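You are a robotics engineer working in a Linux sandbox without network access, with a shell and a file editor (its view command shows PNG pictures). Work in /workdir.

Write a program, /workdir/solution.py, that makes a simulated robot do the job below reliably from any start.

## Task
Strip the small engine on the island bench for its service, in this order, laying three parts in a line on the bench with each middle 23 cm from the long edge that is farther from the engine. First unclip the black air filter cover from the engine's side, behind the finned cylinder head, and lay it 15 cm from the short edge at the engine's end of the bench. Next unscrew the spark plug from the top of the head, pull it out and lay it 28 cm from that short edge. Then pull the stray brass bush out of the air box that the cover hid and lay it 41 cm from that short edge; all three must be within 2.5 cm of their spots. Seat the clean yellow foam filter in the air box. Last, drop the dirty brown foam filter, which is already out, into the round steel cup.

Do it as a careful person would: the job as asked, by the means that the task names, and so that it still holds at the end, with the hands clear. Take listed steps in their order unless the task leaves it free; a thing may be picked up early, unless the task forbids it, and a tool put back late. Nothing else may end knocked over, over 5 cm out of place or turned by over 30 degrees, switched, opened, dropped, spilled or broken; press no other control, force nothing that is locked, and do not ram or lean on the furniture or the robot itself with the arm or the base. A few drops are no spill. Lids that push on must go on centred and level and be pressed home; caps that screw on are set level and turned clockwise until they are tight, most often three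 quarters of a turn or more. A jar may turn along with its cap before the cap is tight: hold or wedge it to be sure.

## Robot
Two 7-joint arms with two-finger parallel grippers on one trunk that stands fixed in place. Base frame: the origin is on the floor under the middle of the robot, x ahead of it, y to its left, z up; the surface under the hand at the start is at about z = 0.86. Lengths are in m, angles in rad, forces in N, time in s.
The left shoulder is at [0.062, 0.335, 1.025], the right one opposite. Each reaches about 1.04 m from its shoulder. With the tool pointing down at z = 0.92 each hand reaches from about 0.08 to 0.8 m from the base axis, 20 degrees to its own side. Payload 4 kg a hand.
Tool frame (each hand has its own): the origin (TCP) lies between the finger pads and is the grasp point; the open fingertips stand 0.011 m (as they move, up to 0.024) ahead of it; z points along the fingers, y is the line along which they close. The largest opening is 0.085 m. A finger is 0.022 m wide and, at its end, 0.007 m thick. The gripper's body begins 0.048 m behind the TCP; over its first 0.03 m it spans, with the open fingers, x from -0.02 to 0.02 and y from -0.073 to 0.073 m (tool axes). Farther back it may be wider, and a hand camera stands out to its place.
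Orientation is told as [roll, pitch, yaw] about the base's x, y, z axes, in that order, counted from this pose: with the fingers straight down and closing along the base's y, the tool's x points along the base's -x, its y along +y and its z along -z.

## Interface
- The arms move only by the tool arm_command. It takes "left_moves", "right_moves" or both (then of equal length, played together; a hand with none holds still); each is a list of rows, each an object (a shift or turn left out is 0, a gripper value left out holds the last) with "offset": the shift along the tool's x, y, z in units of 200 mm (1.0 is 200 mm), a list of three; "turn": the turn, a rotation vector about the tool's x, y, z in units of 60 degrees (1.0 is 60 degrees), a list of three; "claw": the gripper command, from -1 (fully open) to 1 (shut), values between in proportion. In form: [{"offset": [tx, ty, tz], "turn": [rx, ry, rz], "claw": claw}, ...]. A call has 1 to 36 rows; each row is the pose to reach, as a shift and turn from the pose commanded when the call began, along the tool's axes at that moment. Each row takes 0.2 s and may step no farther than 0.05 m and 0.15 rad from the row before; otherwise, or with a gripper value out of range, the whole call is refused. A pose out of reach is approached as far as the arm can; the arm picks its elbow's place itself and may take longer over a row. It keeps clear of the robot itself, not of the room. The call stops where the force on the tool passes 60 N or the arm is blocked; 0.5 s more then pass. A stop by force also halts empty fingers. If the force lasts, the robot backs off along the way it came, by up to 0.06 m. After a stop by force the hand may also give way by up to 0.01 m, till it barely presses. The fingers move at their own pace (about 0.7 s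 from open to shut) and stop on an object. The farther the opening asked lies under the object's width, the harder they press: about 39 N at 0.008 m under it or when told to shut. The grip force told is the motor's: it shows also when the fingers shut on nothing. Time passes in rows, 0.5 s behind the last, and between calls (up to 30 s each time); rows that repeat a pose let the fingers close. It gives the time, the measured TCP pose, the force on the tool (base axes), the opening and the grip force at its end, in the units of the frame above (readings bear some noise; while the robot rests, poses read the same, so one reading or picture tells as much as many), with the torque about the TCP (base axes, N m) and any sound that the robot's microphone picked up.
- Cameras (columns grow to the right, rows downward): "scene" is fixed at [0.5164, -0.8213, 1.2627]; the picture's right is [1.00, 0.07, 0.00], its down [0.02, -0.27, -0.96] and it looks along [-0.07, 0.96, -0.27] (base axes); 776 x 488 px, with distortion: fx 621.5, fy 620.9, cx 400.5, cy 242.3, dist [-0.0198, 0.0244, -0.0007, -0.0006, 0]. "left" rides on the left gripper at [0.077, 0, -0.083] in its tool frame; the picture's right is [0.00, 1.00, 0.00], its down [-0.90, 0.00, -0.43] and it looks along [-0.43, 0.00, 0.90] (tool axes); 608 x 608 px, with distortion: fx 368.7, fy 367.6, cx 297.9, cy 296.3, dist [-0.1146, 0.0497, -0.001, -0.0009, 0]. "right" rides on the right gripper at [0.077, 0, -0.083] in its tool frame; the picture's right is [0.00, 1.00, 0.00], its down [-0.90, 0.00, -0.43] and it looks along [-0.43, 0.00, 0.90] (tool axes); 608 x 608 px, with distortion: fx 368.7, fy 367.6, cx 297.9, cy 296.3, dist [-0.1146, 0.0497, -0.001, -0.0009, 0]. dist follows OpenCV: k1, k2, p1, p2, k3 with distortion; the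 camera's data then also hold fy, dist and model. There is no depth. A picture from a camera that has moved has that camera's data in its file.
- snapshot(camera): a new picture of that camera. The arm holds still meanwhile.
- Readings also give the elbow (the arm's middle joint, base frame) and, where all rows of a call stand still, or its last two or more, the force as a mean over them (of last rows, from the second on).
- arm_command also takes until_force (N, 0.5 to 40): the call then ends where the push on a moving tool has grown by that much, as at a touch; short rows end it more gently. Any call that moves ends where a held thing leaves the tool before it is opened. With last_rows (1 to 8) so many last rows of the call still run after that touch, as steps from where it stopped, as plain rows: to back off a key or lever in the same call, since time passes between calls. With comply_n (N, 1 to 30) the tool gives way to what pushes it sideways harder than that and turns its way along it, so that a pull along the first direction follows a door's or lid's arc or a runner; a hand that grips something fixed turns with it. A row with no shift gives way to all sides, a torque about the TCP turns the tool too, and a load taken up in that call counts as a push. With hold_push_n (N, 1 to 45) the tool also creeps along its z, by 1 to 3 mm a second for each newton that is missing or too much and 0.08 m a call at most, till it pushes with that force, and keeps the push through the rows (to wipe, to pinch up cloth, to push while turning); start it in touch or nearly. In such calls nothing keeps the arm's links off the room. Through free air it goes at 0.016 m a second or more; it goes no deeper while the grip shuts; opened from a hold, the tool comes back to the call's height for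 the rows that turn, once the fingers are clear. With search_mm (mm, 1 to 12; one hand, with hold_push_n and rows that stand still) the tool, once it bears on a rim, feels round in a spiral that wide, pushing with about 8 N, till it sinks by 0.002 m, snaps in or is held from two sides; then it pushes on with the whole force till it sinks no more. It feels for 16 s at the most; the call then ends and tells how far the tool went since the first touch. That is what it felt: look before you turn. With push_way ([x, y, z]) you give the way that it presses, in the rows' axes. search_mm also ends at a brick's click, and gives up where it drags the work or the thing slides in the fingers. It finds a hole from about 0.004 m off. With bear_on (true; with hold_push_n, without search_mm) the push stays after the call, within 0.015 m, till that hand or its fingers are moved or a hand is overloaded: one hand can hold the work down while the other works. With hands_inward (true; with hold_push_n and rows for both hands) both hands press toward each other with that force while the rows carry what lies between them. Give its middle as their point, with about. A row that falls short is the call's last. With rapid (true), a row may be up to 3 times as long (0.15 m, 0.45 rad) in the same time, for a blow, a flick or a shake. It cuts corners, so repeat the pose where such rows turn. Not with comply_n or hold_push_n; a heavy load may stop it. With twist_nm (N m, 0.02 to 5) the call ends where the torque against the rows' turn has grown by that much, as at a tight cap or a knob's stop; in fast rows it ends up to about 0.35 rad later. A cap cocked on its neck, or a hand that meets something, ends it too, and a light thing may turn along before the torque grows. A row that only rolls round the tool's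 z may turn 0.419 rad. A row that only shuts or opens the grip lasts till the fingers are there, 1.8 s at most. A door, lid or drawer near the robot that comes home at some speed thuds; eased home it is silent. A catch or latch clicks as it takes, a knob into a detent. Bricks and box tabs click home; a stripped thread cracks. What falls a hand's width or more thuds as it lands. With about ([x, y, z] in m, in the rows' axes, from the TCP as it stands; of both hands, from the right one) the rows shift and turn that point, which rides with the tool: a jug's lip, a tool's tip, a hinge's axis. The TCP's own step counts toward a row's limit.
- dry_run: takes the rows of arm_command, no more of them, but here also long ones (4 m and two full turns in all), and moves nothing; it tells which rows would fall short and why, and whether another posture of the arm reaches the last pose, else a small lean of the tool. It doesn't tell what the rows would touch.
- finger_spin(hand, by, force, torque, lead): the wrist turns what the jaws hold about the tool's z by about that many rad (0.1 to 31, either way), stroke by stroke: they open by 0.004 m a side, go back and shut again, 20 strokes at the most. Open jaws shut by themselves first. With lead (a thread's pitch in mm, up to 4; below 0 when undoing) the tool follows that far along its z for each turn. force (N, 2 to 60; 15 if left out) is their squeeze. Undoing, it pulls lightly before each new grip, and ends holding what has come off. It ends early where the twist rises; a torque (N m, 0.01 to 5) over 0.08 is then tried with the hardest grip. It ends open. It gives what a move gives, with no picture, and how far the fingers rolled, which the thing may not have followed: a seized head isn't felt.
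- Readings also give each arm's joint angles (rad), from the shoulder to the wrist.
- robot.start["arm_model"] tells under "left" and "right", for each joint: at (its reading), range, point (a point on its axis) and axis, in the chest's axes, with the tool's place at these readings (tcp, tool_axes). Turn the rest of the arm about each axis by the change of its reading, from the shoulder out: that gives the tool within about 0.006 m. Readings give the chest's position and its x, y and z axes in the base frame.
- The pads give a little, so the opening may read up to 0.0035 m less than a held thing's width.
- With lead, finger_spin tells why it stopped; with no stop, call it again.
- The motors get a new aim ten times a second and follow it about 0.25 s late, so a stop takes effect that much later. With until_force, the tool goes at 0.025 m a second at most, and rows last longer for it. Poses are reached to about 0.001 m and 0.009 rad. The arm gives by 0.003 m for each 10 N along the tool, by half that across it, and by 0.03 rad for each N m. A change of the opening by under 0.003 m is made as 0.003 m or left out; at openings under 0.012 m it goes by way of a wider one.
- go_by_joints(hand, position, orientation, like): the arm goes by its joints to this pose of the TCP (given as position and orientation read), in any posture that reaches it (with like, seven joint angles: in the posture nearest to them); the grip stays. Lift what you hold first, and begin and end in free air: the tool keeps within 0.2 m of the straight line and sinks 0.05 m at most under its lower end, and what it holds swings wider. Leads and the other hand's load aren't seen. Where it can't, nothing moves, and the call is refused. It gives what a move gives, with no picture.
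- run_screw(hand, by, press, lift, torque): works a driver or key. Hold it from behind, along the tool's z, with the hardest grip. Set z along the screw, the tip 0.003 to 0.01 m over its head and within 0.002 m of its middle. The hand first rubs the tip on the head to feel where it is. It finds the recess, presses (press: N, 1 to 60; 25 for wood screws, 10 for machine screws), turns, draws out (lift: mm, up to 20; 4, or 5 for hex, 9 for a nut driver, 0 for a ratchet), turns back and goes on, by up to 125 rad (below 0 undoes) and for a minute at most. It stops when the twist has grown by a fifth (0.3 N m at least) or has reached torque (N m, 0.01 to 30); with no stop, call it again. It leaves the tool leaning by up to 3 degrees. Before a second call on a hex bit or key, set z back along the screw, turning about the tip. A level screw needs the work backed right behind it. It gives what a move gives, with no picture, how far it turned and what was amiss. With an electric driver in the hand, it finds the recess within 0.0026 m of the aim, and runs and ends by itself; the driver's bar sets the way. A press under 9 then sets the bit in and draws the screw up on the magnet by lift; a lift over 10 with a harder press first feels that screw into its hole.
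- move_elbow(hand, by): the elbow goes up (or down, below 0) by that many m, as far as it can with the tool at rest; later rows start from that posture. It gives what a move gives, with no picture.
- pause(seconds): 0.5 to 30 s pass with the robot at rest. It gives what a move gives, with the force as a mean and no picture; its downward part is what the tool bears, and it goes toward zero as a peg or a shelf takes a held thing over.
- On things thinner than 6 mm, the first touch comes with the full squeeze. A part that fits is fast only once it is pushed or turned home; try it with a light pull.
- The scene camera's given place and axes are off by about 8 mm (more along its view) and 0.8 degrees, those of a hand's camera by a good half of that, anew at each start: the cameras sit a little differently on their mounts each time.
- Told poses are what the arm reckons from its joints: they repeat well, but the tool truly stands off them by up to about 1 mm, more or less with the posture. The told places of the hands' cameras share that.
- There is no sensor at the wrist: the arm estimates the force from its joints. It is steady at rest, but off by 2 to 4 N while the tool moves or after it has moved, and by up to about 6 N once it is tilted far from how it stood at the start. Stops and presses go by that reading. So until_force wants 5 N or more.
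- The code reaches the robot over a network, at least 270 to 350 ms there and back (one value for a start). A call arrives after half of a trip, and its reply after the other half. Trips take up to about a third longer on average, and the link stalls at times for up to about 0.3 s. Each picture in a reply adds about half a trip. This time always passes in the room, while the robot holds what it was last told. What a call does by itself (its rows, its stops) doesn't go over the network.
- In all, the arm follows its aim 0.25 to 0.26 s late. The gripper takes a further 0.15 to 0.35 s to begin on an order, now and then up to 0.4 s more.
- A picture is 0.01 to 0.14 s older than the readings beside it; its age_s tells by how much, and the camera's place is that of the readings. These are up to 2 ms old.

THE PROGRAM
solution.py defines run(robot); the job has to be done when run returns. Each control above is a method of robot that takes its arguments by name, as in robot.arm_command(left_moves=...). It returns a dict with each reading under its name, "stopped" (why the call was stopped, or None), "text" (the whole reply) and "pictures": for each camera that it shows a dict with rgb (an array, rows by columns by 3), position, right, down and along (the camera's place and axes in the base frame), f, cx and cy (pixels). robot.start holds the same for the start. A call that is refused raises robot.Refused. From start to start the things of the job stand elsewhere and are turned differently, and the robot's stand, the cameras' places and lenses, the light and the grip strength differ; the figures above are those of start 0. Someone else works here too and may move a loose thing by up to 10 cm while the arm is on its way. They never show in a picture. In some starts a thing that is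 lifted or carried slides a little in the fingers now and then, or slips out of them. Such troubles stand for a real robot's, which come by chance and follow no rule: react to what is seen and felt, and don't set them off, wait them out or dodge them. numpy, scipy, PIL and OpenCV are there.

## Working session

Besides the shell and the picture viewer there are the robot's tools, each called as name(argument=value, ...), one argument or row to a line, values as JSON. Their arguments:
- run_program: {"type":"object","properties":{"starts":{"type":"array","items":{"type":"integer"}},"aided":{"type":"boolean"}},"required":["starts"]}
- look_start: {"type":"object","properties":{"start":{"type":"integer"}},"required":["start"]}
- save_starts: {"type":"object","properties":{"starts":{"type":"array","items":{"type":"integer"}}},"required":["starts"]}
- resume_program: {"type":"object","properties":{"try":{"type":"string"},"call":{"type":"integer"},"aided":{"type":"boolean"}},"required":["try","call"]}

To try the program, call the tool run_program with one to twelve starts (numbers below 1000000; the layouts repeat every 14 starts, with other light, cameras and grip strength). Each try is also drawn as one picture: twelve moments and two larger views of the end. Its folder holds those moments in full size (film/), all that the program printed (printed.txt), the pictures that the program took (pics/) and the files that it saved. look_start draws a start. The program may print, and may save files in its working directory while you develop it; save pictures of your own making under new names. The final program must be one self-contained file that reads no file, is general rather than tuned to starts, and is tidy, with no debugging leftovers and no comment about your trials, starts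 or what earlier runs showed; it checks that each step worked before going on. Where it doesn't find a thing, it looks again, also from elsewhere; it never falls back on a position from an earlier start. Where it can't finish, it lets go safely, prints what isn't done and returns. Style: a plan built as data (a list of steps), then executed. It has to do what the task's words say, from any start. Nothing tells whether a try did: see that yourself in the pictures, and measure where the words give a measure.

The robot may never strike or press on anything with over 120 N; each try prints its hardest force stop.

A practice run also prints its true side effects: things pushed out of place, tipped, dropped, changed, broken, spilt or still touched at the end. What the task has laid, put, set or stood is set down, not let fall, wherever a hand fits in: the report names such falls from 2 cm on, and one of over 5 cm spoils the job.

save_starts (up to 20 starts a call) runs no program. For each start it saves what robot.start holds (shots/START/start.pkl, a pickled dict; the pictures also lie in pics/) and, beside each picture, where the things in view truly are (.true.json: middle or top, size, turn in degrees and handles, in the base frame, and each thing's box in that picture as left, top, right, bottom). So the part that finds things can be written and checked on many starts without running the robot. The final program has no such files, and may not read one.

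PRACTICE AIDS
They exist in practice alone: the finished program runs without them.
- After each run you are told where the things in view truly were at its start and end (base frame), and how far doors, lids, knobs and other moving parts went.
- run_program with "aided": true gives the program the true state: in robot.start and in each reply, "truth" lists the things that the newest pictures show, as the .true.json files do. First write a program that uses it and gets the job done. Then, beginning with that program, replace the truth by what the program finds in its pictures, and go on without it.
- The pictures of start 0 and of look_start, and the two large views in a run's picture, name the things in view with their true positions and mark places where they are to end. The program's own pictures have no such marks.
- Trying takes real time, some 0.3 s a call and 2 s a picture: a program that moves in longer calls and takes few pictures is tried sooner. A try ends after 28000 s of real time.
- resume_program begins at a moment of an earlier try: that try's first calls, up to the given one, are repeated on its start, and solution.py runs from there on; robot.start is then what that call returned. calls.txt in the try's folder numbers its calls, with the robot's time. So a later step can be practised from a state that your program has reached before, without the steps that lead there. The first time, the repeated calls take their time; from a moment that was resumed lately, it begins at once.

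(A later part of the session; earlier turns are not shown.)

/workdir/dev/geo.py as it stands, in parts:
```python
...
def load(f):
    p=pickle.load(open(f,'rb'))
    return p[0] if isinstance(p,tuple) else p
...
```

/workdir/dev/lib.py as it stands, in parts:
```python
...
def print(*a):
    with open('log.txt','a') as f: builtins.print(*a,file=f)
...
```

```bash
cd /workdir; ls -la . dev runs; cat dev/lib.py
```

```text
.:
total 13776
drwxr-xr-x  7 agent agent    4096 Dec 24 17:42 .
drwxr-xr-x 22 root  root     4096 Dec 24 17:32 ..
drwxr-xr-x  2 agent agent    4096 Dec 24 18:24 dev
-rw-r--r--  1 agent agent 3142303 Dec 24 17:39 m_left.png
-rw-r--r--  1 agent agent 3176164 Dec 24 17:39 m_right.png
-rw-r--r--  1 agent agent 3466350 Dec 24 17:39 m_scene.png
drwxr-xr-x  2 agent agent    4096 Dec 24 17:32 pics
drwxr-xr-x 15 agent agent    4096 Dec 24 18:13 runs
drwxr-xr-x 16 agent agent    4096 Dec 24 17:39 shots
-rw-r--r--  1 agent agent    8942 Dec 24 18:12 solution.py
drwxr-xr-x  3 agent agent    4096 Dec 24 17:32 start0
-rw-r--r--  1 agent agent     736 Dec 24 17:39 summ.py
-rw-r--r--  1 agent agent 4265239 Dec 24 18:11 z.png

dev:
total 52
drwxr-xr-x 2 agent agent 4096 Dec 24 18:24 .
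drwxr-xr-x 7 agent agent 4096 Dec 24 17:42 ..
-rw-r--r-- 1 agent agent 1637 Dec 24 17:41 e1.py
-rw-r--r-- 1 agent agent 1257 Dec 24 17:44 e2.py
-rw-r--r-- 1 agent agent 1805 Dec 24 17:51 e3.py
-rw-r--r-- 1 agent agent 5598 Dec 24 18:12 e4.py
-rw-r--r-- 1 agent agent  668 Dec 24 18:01 geo.py
-rw-r--r-- 1 agent agent 3344 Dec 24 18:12 lib.py
-rw-r--r-- 1 agent agent  667 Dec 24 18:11 mont.py
-rw-r--r-- 1 agent agent 1553 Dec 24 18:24 t1.py
-rw-r--r-- 1 agent agent 6024 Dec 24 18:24 v1.py

runs:
total 60
drwxr-xr-x 15 agent agent 4096 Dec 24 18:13 .
drwxr-xr-x  7 agent agent 4096 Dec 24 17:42 ..
drwxr-xr-x  4 agent agent 4096 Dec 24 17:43 002_start0
drwxr-xr-x  4 agent agent 4096 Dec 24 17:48 003_start0
drwxr-xr-x  4 agent agent 4096 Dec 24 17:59 004_start0
drwxr-xr-x  4 agent agent 4096 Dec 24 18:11 005_start1
drwxr-xr-x  4 agent agent 4096 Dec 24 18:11 005_start2
drwxr-xr-x  4 agent agent 4096 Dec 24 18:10 005_start3
drwxr-xr-x  4 agent agent 4096 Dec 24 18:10 005_start4
drwxr-xr-x  4 agent agent 4096 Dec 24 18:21 006_start10
drwxr-xr-x  4 agent agent 4096 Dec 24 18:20 006_start13
drwxr-xr-x  4 agent agent 4096 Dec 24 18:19 006_start5
drwxr-xr-x  4 agent agent 4096 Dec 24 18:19 006_start6
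drwxr-xr-x  4 agent agent 4096 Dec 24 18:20 006_start7
drwxr-xr-x  4 agent agent 4096 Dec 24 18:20 006_start9
import math, json, pickle
import numpy as np, cv2
from scipy.spatial.transform import Rotation as Rot
import builtins
def print(*a):
    with open('log.txt','a') as f: builtins.print(*a,file=f)
DOWN=np.diag([-1.,1.,-1.]); PI=math.pi
SH={'left':np.array([0.062,0.335,1.025]),'right':np.array([0.062,-0.335,1.025])}
def rz(a): return Rot.from_rotvec([0,0,a]).as_matrix()
def ori(b,tilt=0.,spin=0.):
    return np.array([math.sin(b)*tilt,-math.cos(b)*tilt,b+PI+spin])
def mat(o): return Rot.from_rotvec([o[0],o[1],0]).as_matrix()@rz(o[2])@DOWN
def bearing(h,p): return math.atan2(p[1]-SH[h][1],p[0]-SH[h][0])
class Bot:
    def __init__(s,robot):
        s.r=robot; s.last=robot.start; s.T={x['name']:x for x in robot.start.get('truth',[])}
    def pose(s,h):
        p=np.array(s.last[h+'_position']); R=Rot.from_euler('xyz',s.last[h+'_orientation']).as_matrix()@DOWN
        ax=np.cross([0,0,-1.],R[:,2]); n=np.linalg.norm(ax)
        v=ax/max(n,1e-9)*math.atan2(n,-R[2,2])
        M=Rot.from_rotvec(-v).as_matrix()@R@DOWN
        yaw=math.atan2(M[1,0],M[0,0])
        g=PI+bearing(h,p)+s.last[h+'_joint angles'][6]*(-1 if h=='left' else 1)
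        yaw+=2*PI*round((g-yaw)/(2*PI))
        return p,np.array([v[0],v[1],yaw])
    def call(s,name,**k):
        o=getattr(s.r,name)(**k)
        if 'left_position' in o: s.last=o
        return o
    def show(s,h,tag=''):
        o=s.last
        print(tag,'t',o['time_s'],'p',o[h+'_position'],'o',o[h+'_orientation'],'F',o[h+'_force'],'T',o[h+'_torque'],'gap',o[h+'_finger_gap'],o[h+'_grip_force'],'q',o[h+'_joint angles'],'el',o[h+'_elbow'],[l[:150] for l in o['text'].split('\n') if not l.startswith(('left_','right_','chest','time','left joints','right joints'))])
    def move(s,h,p=None,o=None,gap=None,step=0.04,rstep=0.13,hold=0,tag='',**k):
        p0,o0=s.pose(h); R0=mat(o0)
        p=p0 if p is None else np.array(p,float); o=o0 if o is None else o
        n=max(1,math.ceil(np.linalg.norm(p-p0)/step),math.ceil(np.linalg.norm(o-o0)/rstep))
        if n+hold>36 or np.linalg.norm(o-o0)>2.9:
            s.move(h,(p0+p)/2,(o0+o)/2,gap,step,rstep,**k)
            if s.last['stopped']: return s.last
            return s.move(h,p,o,gap,step,rstep,hold=hold,tag=tag,**k)
        rows=[]
        for i in list(range(1,n+1))+[n]*hold:
            r={'offset':list(R0.T@(p-p0)*i/n/0.2),'turn':list(Rot.from_matrix(R0.T@mat(o0+(o-o0)*i/n)).as_rotvec()/(PI/3))}
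            if gap is not None: r['claw']=float(np.clip(1-2*gap/0.085,-1,1))
            rows.append(r)
        s.call('arm_command',**{h+'_moves':rows},**k); s.show(h,tag); return s.last
    def grip(s,h,gap,n=1):
        s.call('arm_command',**{h+'_moves':[{'claw':float(np.clip(1-2*gap/0.085,-1,1))}]*n}); s.show(h,'grip')
    def snap(s,c,tag,what=None):
        o=s.r.snapshot(camera=c); p=o['pictures'][c]
        s.n=getattr(s,'n',0)+1; tag=f'{s.n:02d}_{tag}'; p=dict(p,cam=c)
        if c!='scene': q,w=s.pose(c); p['tcp']=q; p['R']=mat(w); p['gap']=s.last[c+'_finger_gap']
        pickle.dump((p,o.get('truth')),open(f'{tag}.pkl','wb'))
        for x in o.get('truth',[]): s.T[x['name']]=x
        if what: print(tag,{k:v for k,v in (s.truth(what,o) or {}).items() if k not in('box','size')})
        return o
    def truth(s,name,o=None):
        for x in (o or s.last)['truth']:
            if name in x['name']: return x
```

```bash
cd /workdir; cat dev/e4.py; cat dev/v1.py; cat dev/t1.py; cat dev/mont.py; cat dev/geo.py
```

```text
def lean(h,p,least=0.):
    r=math.hypot(p[0]-SH[h][0],p[1]-SH[h][1])
    for t in np.arange(least,0.9,0.02):
        if math.hypot(r-0.31*math.sin(t),p[2]+0.31*math.cos(t)-1.025)<0.70: break
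    return t
def run(robot):
    b=Bot(robot); L='left'; Rr='right'; Z=np.array([0,0,1.])
    def C(n): c=np.array(b.T[n]['centre']); c[2]=0; return c
    def fyaw(n): c=np.array(b.T[n]['corners']); d=c[1]-c[0]; return math.atan2(d[1],d[0])
    b.snap(Rr,'r0')
    p=[0.36,-0.2,1.22]; b.move(Rr,p,ori(bearing(Rr,p),0.1,PI/2)); b.snap(Rr,'r1')
    p=[0.42,-0.2,1.22]; b.move(Rr,p,ori(0,0.2,0)); b.snap(Rr,'r2')
    p=[0.30,-0.46,1.2]; b.move(Rr,p,ori(bearing(Rr,p),0.0,0))
    p=[0.43,0.32,1.26]; b.move(L,p,ori(0,0.25)); b.snap(L,'l0')
    pl=C('sooty spark plug'); box=pl+[0.11,0.035,0]
    b.move(L,pl+Z*1.16,ori(0,0,PI/2)); b.snap(L,'l1')
    b.move(L,pl+Z*1.16,ori(0,0,-PI/2)); b.snap(L,'l2')
    b.move(L,pl+[0.03,0,1.16],ori(0,0,0)); b.snap(L,'l3')
    p=pl+[-0.07,-0.33,1.16]; b.move(L,p,ori(bearing(L,p),0.2)); b.snap(L,'l4')
    b.move(L,box+Z*1.16,ori(0),gap=0.04); b.snap(L,'l5','cover')
    b.move(L,box+Z*1.08); b.move(L,box+Z*1.059,step=0.01)
    b.grip(L,0); b.snap(L,'cover_grip','cover')
    b.move(L,box+Z*1.08,step=0.005); b.move(L,box+Z*1.12); b.snap(L,'cover_up','cover')
    g=pl+[-0.07,-0.37,0]
    b.move(L,box+[0,-0.2,1.12],ori(0)); b.move(L,g+Z*0.93,ori(0)); b.snap(L,'cover_over','cover')
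    b.move(L,g+Z*0.905); b.move(L,g+Z*0.885,until_force=5,step=0.005)
    b.grip(L,0.04); b.move(L,g+Z*1.0); b.snap(L,'cover_laid','cover')
    b.move(L,g+[0,0.15,1.14]); b.move(L,pl+Z*1.14,ori(0,0,0)); b.snap(L,'plug_over','spark')
    if True:
        b.move(L,pl+Z*1.14,ori(0,0,-PI/3))
        b.move(L,pl+Z*1.09); b.move(L,pl+Z*1.075,step=0.01)
        for i in range(10):
            b.grip(L,0)
            b.move(L,None,ori(0,0,PI/3),rstep=0.2,tag='turn')
            p,_=b.pose(L); f0=b.last['left_force'][2]
            b.call('arm_command',left_moves=[{'offset':[0,0,-0.003/0.2]}]); b.show(L,'pull')
            b.snap(L,'plug_turn','spark')
            if b.last['left_position'][2]-p[2]>0.002 and b.last['left_force'][2]-f0>-4: break
            b.call('arm_command',left_moves=[{'offset':[0,0,0.003/0.2]}])
            b.grip(L,0.034); b.move(L,pl+Z*1.075,ori(0,0,-PI/3),rstep=0.14)
    else:
        b.move(L,pl+Z*1.09); b.move(L,pl+Z*1.075,step=0.01)
        for i in range(6):
            b.call('finger_spin',hand=L,by=-16,lead=-1.0,force=40,torque=1.5); b.show(L,'spin'); b.snap(L,'plug_turn','spark')
            if b.last['left_grip_force']>5: break
    p,_=b.pose(L); b.move(L,p+Z*0.02,step=0.005); b.move(L,pl+Z*1.12); b.snap(L,'plug_up','spark')
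    g=pl+[0.06,-0.37,0]; be=bearing(L,g)
    b.move(L,pl+Z*1.12,ori(0)); b.move(L,pl+[0.03,-0.2,1.12],ori(be,0.3))
    b.move(L,g+Z*0.95,ori(be,1.13)); b.snap(L,'plug_over','spark')
    b.move(L,g+Z*0.895); b.move(L,g+Z*0.875,until_force=5,step=0.005)
    b.grip(L,0.026); b.grip(L,0.04); b.move(L,g+Z*0.96)
    b.move(L,g+Z*1.02,ori(be,0.3)); b.snap(L,'plug_laid','spark')
    b.move(L,g+[0,0.15,1.13]); b.move(L,box+Z*1.13,ori(0,0.25),gap=0.038); b.snap(L,'box','bush')
    c=C('bronze bush')
    b.move(L,c+Z*1.03); b.move(L,c+Z*1.0165,step=0.005)
    b.grip(L,0); b.move(L,c+Z*1.07,step=0.02); b.snap(L,'bush_up','bush')
    g=pl+[0.19,-0.37,0]; be=bearing(L,g)
    b.move(L,box+[0.04,-0.2,1.07],ori(be,0.25)); b.move(L,g+Z*0.95); b.snap(L,'bush_over','bush')
    b.move(L,g+Z*0.90); b.move(L,g+Z*0.875,until_force=5,step=0.005)
    b.grip(L,0.036); b.move(L,g+Z*0.96);  b.move(L,g+[-0.03,0.03,1.0],ori(be,0.35)); b.snap(L,'bush_laid','bush')
    f=C('new foam air filter')
    b.move(L,f+[0.05,-0.03,1.08],ori(0),gap=0.085); b.snap(L,'foam0','new foam'); f=C('new foam air filter')
    b.move(L,f+Z*0.94,ori(fyaw('new foam air filter'))); b.snap(L,'foam1','new foam'); f=C('new foam air filter')
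    b.move(L,f+Z*0.92,ori(fyaw('new foam air filter')))
    b.move(L,f+Z*0.894,step=0.01); b.grip(L,0.046); b.snap(L,'foam_grip','new foam')
    b.move(L,f+Z*0.95); b.snap(L,'foam_up','new foam')
    b.move(L,box+[0,-0.2,1.11],ori(0)); b.move(L,box+Z*1.11); b.snap(L,'foam_over','new foam')
    b.move(L,box+Z*1.075); b.snap(L,'foam_over','new foam')
    b.move(L,box+Z*1.043,step=0.005,until_force=5); b.snap(L,'foam_in','new foam')
    b.grip(L,0.058); b.snap(L,'foam_in','new foam'); b.grip(L,0.072); b.snap(L,'foam_rel','new foam')
    b.move(L,box+Z*1.08); b.grip(L,0.03); b.move(L,box+Z*1.04); b.move(L,box+Z*1.025,step=0.005,until_force=5); b.snap(L,'foam_press','new foam')
    b.move(L,box+Z*1.13); b.snap(L,'foam_done','new foam')
    b.move(L,[0.35,0.45,1.22])
    f=C('dirty foam air filter'); p=f+[-0.1,0,1.08]; be=bearing(Rr,f)
    b.move(Rr,p,ori(be,lean(Rr,p,0.45))); b.snap(Rr,'dirty0','dirty'); print(b.T['steel parts cup']); f=C('dirty foam air filter')
    y=fyaw('dirty foam air filter'); y=(y-be+PI/4)%(PI/2)-PI/4+be; t=lean(Rr,f+Z*0.95,0.1)
    b.move(Rr,f+Z*0.95,ori(y,t)); b.snap(Rr,'dirty1','dirty'); f=C('dirty foam air filter')
    b.move(Rr,f+Z*0.92); b.move(Rr,f+Z*0.890,step=0.01); b.grip(Rr,0.046); b.move(Rr,f+Z*0.97); b.snap(Rr,'dirty_up','dirty')
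    c=C('steel parts cup'); be=bearing(Rr,c); t=min(t,0.3)
    b.move(Rr,c+[-0.05*math.cos(be),-0.05*math.sin(be),1.0],ori(be,t)); b.snap(Rr,'cup0','cup'); c=C('steel parts cup')
    b.move(Rr,c+Z*0.96); b.snap(Rr,'cup1','cup'); c=C('steel parts cup')
    b.move(Rr,c+Z*0.93,step=0.01,until_force=5); b.grip(Rr,0.072); b.snap(Rr,'cup2','dirty')
    b.move(Rr,c+Z*1.0); b.snap(Rr,'cup3','dirty'); b.move(Rr,c+Z*1.1); b.snap('scene','end')
import math
import cv2
import numpy as np
from scipy.optimize import least_squares
from scipy.spatial.transform import Rotation

PI = math.pi
UP = np.array([0.0, 0.0, 1.0])
BENCH_Z = 0.86
HEAD_Z = BENCH_Z + 0.186

def turn_z(a):
    c, s = math.cos(a), math.sin(a)
    return np.array([[c, -s, 0], [s, c, 0], [0, 0, 1.0]])

def placed(pose, points):
    return np.asarray(points, float) @ turn_z(pose[2]).T + [pose[0], pose[1], 0]

class View:
    def __init__(self, picture, mount, gap=None):
        self.pic, self.mount, self.gap = picture, mount, gap
        self.rgb = np.asarray(picture["rgb"], np.float32)
        self.told = np.array([picture[k] for k in ("right", "down", "along")], float)
        self.free = np.ones(self.rgb.shape[:2], np.uint8)
        if gap is not None:
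            cx = picture["cx"]; 
            tip = 3100 * gap / 2 - 22 
            for s in (-1, 1):
                poly = [(cx + s * tip, 320), (cx + s * (tip + 85), 320), (cx + s * 330, 420), (cx + s * 330, 700), (cx, 700), (cx, 505), (cx + s * tip, 505)]
                cv2.fillPoly(self.free, [np.int32(poly)], 0)

    def frame(self, mount=None):
        m = self.mount if mount is None else mount
        axes = Rotation.from_rotvec(m[3:]).as_matrix() @ self.told
        return self.pic["position"] + m[:3] @ self.told, axes

    def project(self, points, mount=None):
        origin, axes = self.frame(mount)
        q = (np.asarray(points) - origin) @ axes.T
        depth = np.maximum(q[..., 2], 1e-3)
        x, y = np.clip(q[..., 0] / depth, -3, 3), np.clip(q[..., 1] / depth, -3, 3)
        k1, k2, p1, p2, k3 = self.pic["dist"]
        r = x * x + y * y
        g = 1 + r * (k1 + r * (k2 + r * k3))
        u = x * g + 2 * p1 * x * y + p2 * (r + 2 * x * x)
        v = y * g + 2 * p2 * x * y + p1 * (r + 2 * y * y)
        return np.stack([self.pic["cx"] + self.pic["f"] * u, self.pic["cy"] + self.pic["fy"] * v], -1)

    def sample(self, uv):
        uv = uv.astype(np.float32)
        colour = cv2.remap(self.rgb, uv[..., 0], uv[..., 1], cv2.INTER_LINEAR, borderMode=cv2.BORDER_REPLICATE)
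        return colour, cv2.remap(self.free, uv[..., 0], uv[..., 1], cv2.INTER_NEAREST) > 0

class TopView:
    def __init__(self, view, centre, half, z, cell):
        n = int(half / cell)
        self.cell, self.origin = cell, np.asarray(centre[:2]) - n * cell
        x, y = np.meshgrid(*(o + np.arange(2 * n + 1) * cell for o in self.origin), indexing="ij")
        self.points = np.stack([x, y, np.full(x.shape, z)], -1)
        self.rgb, self.seen = view.sample(view.project(self.points))

def segment(a, b, z, sign, step=0.004):
    a, b = np.array(a, float), np.array(b, float)
    n = max(2, int(np.linalg.norm(b - a) / step))
    t = (b - a) / np.linalg.norm(b - a)
    xy = a + np.outer((np.arange(n) + 0.5) / n, b - a)
    return np.column_stack([xy, np.tile([z, t[1], -t[0], 0, sign], (n, 1))])

def rectangle(hx, hy, z, sign, at=(0, 0)):
    c = np.array([(-hx, -hy), (hx, -hy), (hx, hy), (-hx, hy)]) + at
    return np.vstack([segment(c[i - 1], c[i], z, sign) for i in range(4)])

def circle(r, z, sign, at=(0, 0), n=12):
    a = np.arange(n) * 2 * PI / n
    d = np.column_stack([np.cos(a), np.sin(a)])
    return np.column_stack([at + r * d, np.full(n, z), d, np.zeros(n), np.full(n, sign)])

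def head_outline(h=0.06, zb=0.009, r=0.0037):
    return np.vstack([rectangle(h, h, HEAD_Z, 0)] + [circle(r, HEAD_Z + zb, -1, (x, y), 16) for x in (-0.044, 0.044) for y in (-0.044, 0.044)])
HEAD = head_outline()
CORNER = np.vstack([segment((0, 0.38), (0, 0.005), BENCH_Z, 1, 0.008), segment((0.005, 0), (0.5, 0), BENCH_Z, 1, 0.008)])

def search(view, outline, centre, span, yaws, cell=0.002):
    """best pose of a flat outline by its edges"""
    pad = int(np.abs(outline[:, :2]).max() * 1.42 / cell) + 2
    top = TopView(view, centre, span + pad * cell, outline[:, 2].mean(), cell)
    shade = cv2.GaussianBlur(np.log(top.rgb.mean(2) + 25), (0, 0), 1.0)
    gx, gy = np.gradient(shade)
    scale = cv2.erode(top.seen.astype(np.uint8), np.ones((5, 5))) / (np.hypot(gx, gy) + 0.04)
    gx, gy = gx * scale, gy * scale
    n = len(shade) - 2 * pad
    best = (-np.inf, None)
    for yaw in yaws:
        score = np.zeros((n, n), np.float32)
        cells = np.round(outline[:, :3] @ turn_z(yaw).T / cell).astype(int) + pad
        for (i, j, _), (nx, ny, _), sign in zip(cells, outline[:, 3:6] @ turn_z(yaw).T, outline[:, 6]):
            a, b = gx[i:i + n, j:j + n], gy[i:i + n, j:j + n]
            across = a * nx + b * ny
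            score += -sign * across if sign else np.abs(across) - np.abs(a * ny - b * nx)
        i, j = np.unravel_index(score.argmax(), score.shape)
        if score[i, j] / len(outline) > best[0]:
            best = (score[i, j] / len(outline), np.array([*top.points[i + pad, j + pad, :2], yaw]))
    return best

def trace(view, outline, pose, reach):
    points = placed(pose, outline[:, :3])
    out = outline[:, 3:6] @ turn_z(pose[2]).T
    uv = view.project(points)
    along = view.project(points + 1e-4 * np.cross(UP, out)) - uv
    normal = np.column_stack([along[:, 1], -along[:, 0]]) / (np.linalg.norm(along, axis=1)[:, None] + 1e-12)
    normal *= np.sign(((view.project(points + 1e-4 * out) - uv) * normal).sum(1))[:, None]
    steps = np.arange(-reach - 2, reach + 2.1, 0.5)
    colour, seen = view.sample(uv[:, None] + steps[:, None] * normal[:, None])
    slope = np.gradient(cv2.GaussianBlur(colour, (7, 1), 1.2), axis=1)
    sign = outline[:, 6:7]
    edge = np.where(sign == 0, np.linalg.norm(slope, axis=2) / 3 ** 0.5, -sign * slope.mean(2))
    peak = (edge[:, 1:-1] >= edge[:, :-2]) & (edge[:, 1:-1] > edge[:, 2:])
    k = (peak * edge[:, 1:-1] / (1 + (steps[1:-1] / reach) ** 2 * 2)).argmax(1) + 1
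    rows = np.arange(len(k))
    a, b, c = (edge[rows, k + d] for d in (-1, 0, 1))
    shift = steps[k] + 0.25 * (a - c) / np.minimum(a - 2 * b + c, -1e-6)
    ok = seen.all(1) & peak[rows, k - 1] & (b > 1.5)
    return ok, (uv + shift[:, None] * normal)[ok], normal[ok]
import sys,glob,pickle; sys.path.insert(0,'dev')
from v1 import *
import time
def T(t,n): return [x for x in t if x['name']==n][0]
runs=sorted(glob.glob('runs/00[56]_*'))
data=[]
for r in runs:
    mount=np.zeros(6); V=[]
    for tag in ('l0','l1','l2','l3','l5'):
        p,t=pickle.load(open(glob.glob(f'{r}/*_{tag}.pkl')[0],'rb')); V.append(View(p,mount,p['gap']))
    pl=np.array([*T(t,'sooty spark plug')['centre'][:2],0])
    t0=time.time(); s,e=search(V[0],HEAD,(0.5,0.32),0.22,np.arange(-0.3,0.31,0.06)); print(r,round(s,2),np.round(e-pl,4),round(time.time()-t0,2),end=' ')
    poses=[]
    for v in V:
        s,q=search(v,HEAD,e,0.025,e[2]+np.array([-0.03,0,0.03]),0.001); poses.append(q); print(round(s,2),np.round((q-pl)*1000).astype(int),end='')
    print()
    data.append((V,poses,pl))
# geometry
for V,poses,pl in data:
    g=np.array([0.06,0.009,0.0037]); x=np.r_[np.zeros(6),g]
    for it,reach in enumerate((6,4,3,2)):
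        O=head_outline(*x[6:]); O0=len(O)
        M=[trace(v,O,q if it==0 else pl,reach) for v,q in zip(V,poses)]
        def geo(g):
            o=O.copy(); nb=64; o[:-nb,:2]*=g[0]/x[6]; o[-nb:,2]=HEAD_Z+g[1]; o[-nb:,:2]+=o[-nb:,3:5]*(g[2]-x[8]); return o
        def res(y):
            o=geo(y[6:]); P=placed(pl,o[:,:3])
            return np.concatenate([((v.project(P[ok],y[:6])-uv)*n).sum(1) for v,(ok,uv,n) in zip(V,M)])
        s=least_squares(res,x,loss='cauchy',f_scale=0.7,x_scale=0.001); x=s.x; V[0].mount[:]=x[:6]
    print(np.round(x*1000,2),'med res',np.round(np.median(np.abs(s.fun)),2),len(s.fun))
import sys,cv2,numpy as np,pickle
out=sys.argv[1]; cols=int(sys.argv[2]); sz=int(sys.argv[3]); fs=sys.argv[4:]
rows=(len(fs)+cols-1)//cols
M=np.zeros((rows*sz,cols*sz,3),np.uint8)
for i,f in enumerate(fs):
    if f.endswith('pkl'):
        p=pickle.load(open(f,'rb')); p=p[0] if isinstance(p,tuple) else p; im=np.ascontiguousarray(p['rgb'][...,::-1])
    else: im=cv2.imread(f)
    k=sz/max(im.shape[:2]); im=cv2.resize(im,None,fx=k,fy=k,interpolation=cv2.INTER_AREA)[:sz,:sz]
    cv2.putText(im,f.replace('runs/','').replace('start','s')[-36:],(4,14),0,0.45,(0,255,0),1)
    M[i//cols*sz:i//cols*sz+im.shape[0],i%cols*sz:i%cols*sz+im.shape[1]]=im
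cv2.imwrite(out,M)
import numpy as np, cv2, pickle
def load(f):
    p=pickle.load(open(f,'rb'))
    return p[0] if isinstance(p,tuple) else p
def proj(p,X):
    X=np.atleast_2d(X)-p['position']; z=X@p['along']; x=X@p['right']/z; y=X@p['down']/z
    k1,k2,p1,p2,k3=p['dist']; r=x*x+y*y; g=1+k1*r+k2*r*r+k3*r**3
    return np.stack([p['cx']+p['f']*(x*g+2*p1*x*y+p2*(r+2*x*x)),p['cy']+p['fy']*(y*g+p1*(r+2*y*y)+2*p2*x*y)],-1)
def ortho(p,c,z,half,res):
    a=np.arange(-half,half,res); Y,X=np.meshgrid(c[1]-a,c[0]-a)
    uv=proj(p,np.stack([X.ravel(),Y.ravel(),np.full(X.size,z)],1)).reshape(*X.shape,2).astype(np.float32)
    return cv2.remap(p['rgb'],uv[...,0],uv[...,1],cv2.INTER_CUBIC)
```

```bash
cd /workdir; ls runs/006_start5; python3 dev/mont.py z.png 4 480 runs/006_start5/*_r0.pkl runs/006_start5/*_r1.pkl runs/006_start5/*_r2.pkl runs/006_start5/*_l?.pkl runs/006_start5/*cover_laid.pkl runs/006_start5/*plug_laid.pkl runs/006_start5/*_box.pkl; python3 -c "
import pickle,glob
p,t=pickle.load(open(glob.glob('runs/006_start5/*_l0.pkl')[0],'rb'))
print({k:v for k,v in p.items() if k!='rgb'})
for x in t: print(x)
"
```

```text
01_r0.pkl
02_r1.pkl
03_r2.pkl
04_l0.pkl
05_l1.pkl
06_l2.pkl
07_l3.pkl
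08_l4.pkl
09_l5.pkl
10_cover_grip.pkl
11_cover_up.pkl
12_cover_over.pkl
13_cover_laid.pkl
14_plug_over.pkl
15_plug_turn.pkl
16_plug_turn.pkl
17_plug_turn.pkl
18_plug_turn.pkl
19_plug_turn.pkl
20_plug_up.pkl
21_plug_over.pkl
22_plug_laid.pkl
23_box.pkl
24_bush_up.pkl
25_bush_over.pkl
26_bush_laid.pkl
27_foam0.pkl
28_foam1.pkl
29_foam_grip.pkl
30_foam_up.pkl
31_foam_over.pkl
32_foam_over.pkl
33_foam_in.pkl
34_foam_in.pkl
35_foam_rel.pkl
36_foam_press.pkl
37_foam_done.pkl
38_dirty0.pkl
39_dirty1.pkl
40_dirty_up.pkl
41_cup0.pkl
42_cup1.pkl
43_cup2.pkl
44_cup3.pkl
45_end.pkl
calls.txt
film
film.png
log.txt
pics
printed.txt
solution.py
{'position': array([0.484 , 0.3178, 1.3587]), 'right': array([-0.0012, -1.    , -0.0031]), 'down': array([-9.815e-01,  6.000e-04,  1.917e-01]), 'along': array([-0.1917,  0.0032, -0.9815]), 'f': 368.7, 'cx': 297.9, 'cy': 296.3, 'fy': 367.6, 'dist': array([-0.1146,  0.0497, -0.001 , -0.0009,  0.    ]), 'model': 'radial', 'age_s': 0.021, 'cam': 'left', 'tcp': array([0.4301, 0.3199, 1.2605]), 'R': array([[ 0.96864938, -0.00385392,  0.24840193],
       [-0.00541738, -0.99996958,  0.00561081],
       [ 0.24837275, -0.0067806 , -0.9686408 ]]), 'gap': 0.0852}
{'name': 'air filter cover', 'centre': [0.63, 0.355, 1.036], 'size': [0.086, 0.082, 0.032], 'yaw': 0.0, 'tilt': 0, 'foot_top_z': [1.02, 1.052]}
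{'name': 'sooty spark plug', 'centre': [0.52, 0.32, 1.067], 'size': [0.024, 0.021, 0.065], 'yaw': 0.0, 'tilt': 0, 'foot_top_z': [1.035, 1.1]}
{'name': 'new foam air filter', 'centre': [0.42, 0.1, 0.872], 'corners': [[0.389, 0.07, 0.873], [0.451, 0.07, 0.873], [0.451, 0.13, 0.873], [0.389, 0.13, 0.873]], 'top_z': 0.884}
{'name': 'engine air box', 'top': [0.63, 0.355, 0.989], 'size': [0.074, 0.07], 'yaw': 0.0}
{'name': 'dirty foam air filter', 'centre': [0.82, -0.15, 0.872], 'corners': [[0.789, -0.18, 0.873], [0.851, -0.18, 0.873], [0.851, -0.12, 0.873], [0.789, -0.12, 0.873]], 'top_z': 0.884}
{'name': 'steel parts cup', 'centre': [0.447, -0.206, 0.885], 'size': [0.1, 0.1, 0.05], 'yaw': -162.0, 'tilt': 0, 'foot_top_z': [0.86, 0.91]}
{'name': 'front left head bolt', 'centre': [0.476, 0.276, 1.051], 'moves': 'turns', 'axis': [0.0, 0.0, -1.0], 'pivot': [0.476, 0.276, 1.046], 'now': 150.0, 'shut_open': [0.0, 240.0]}
{'name': 'back left head bolt', 'centre': [0.476, 0.364, 1.051], 'moves': 'turns', 'axis': [0.0, 0.0, -1.0], 'pivot': [0.476, 0.364, 1.046], 'now': 240.0, 'shut_open': [0.0, 240.0]}
{'name': 'front right head bolt', 'centre': [0.564, 0.276, 1.051], 'moves': 'turns', 'axis': [0.0, 0.0, -1.0], 'pivot': [0.564, 0.276, 1.046], 'now': 150.0, 'shut_open': [0.0, 240.0]}
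{'name': 'back right head bolt', 'centre': [0.564, 0.364, 1.051], 'moves': 'turns', 'axis': [0.0, 0.0, -1.0], 'pivot': [0.564, 0.364, 1.046], 'now': 240.0, 'shut_open': [0.0, 240.0]}
{'name': 'engine flywheel', 'centre': [0.428, 0.32, 0.937], 'handles': [[0.399, 0.32, 0.978]], 'moves': 'turns', 'axis': [1.0, 0.0, 0.0], 'pivot': [0.44, 0.32, 0.935], 'now': 0.0, 'shut_open': [0.0, 360.0]}
{'name': 'oil filler cap', 'centre': [0.608, 0.265, 0.991], 'size': [0.038, 0.038, 0.026], 'yaw': 0.0, 'tilt': 0, 'foot_top_z': [0.978, 1.004]}
{'name': 'hex nut', 'centre': [0.34, 0.255, 0.868], 'size': [0.022, 0.019, 0.01], 'yaw': -180.0, 'tilt': 0, 'foot_top_z': [0.863, 0.873]}
{'name': 'nut bin', 'centre': [0.34, 0.22, 0.88], 'size': [0.072, 0.12, 0.04], 'yaw': -180.0, 'tilt': 0, 'foot_top_z': [0.86, 0.9]}
{'name': 'hex nut', 'centre': [0.34, 0.222, 0.868], 'size': [0.022, 0.019, 0.01], 'yaw': -160.0, 'tilt': 0, 'foot_top_z': [0.863, 0.873]}
{'name': 'hex nut', 'centre': [0.34, 0.189, 0.868], 'size': [0.022, 0.019, 0.01], 'yaw': -140.0, 'tilt': 0, 'foot_top_z': [0.863, 0.873]}
```

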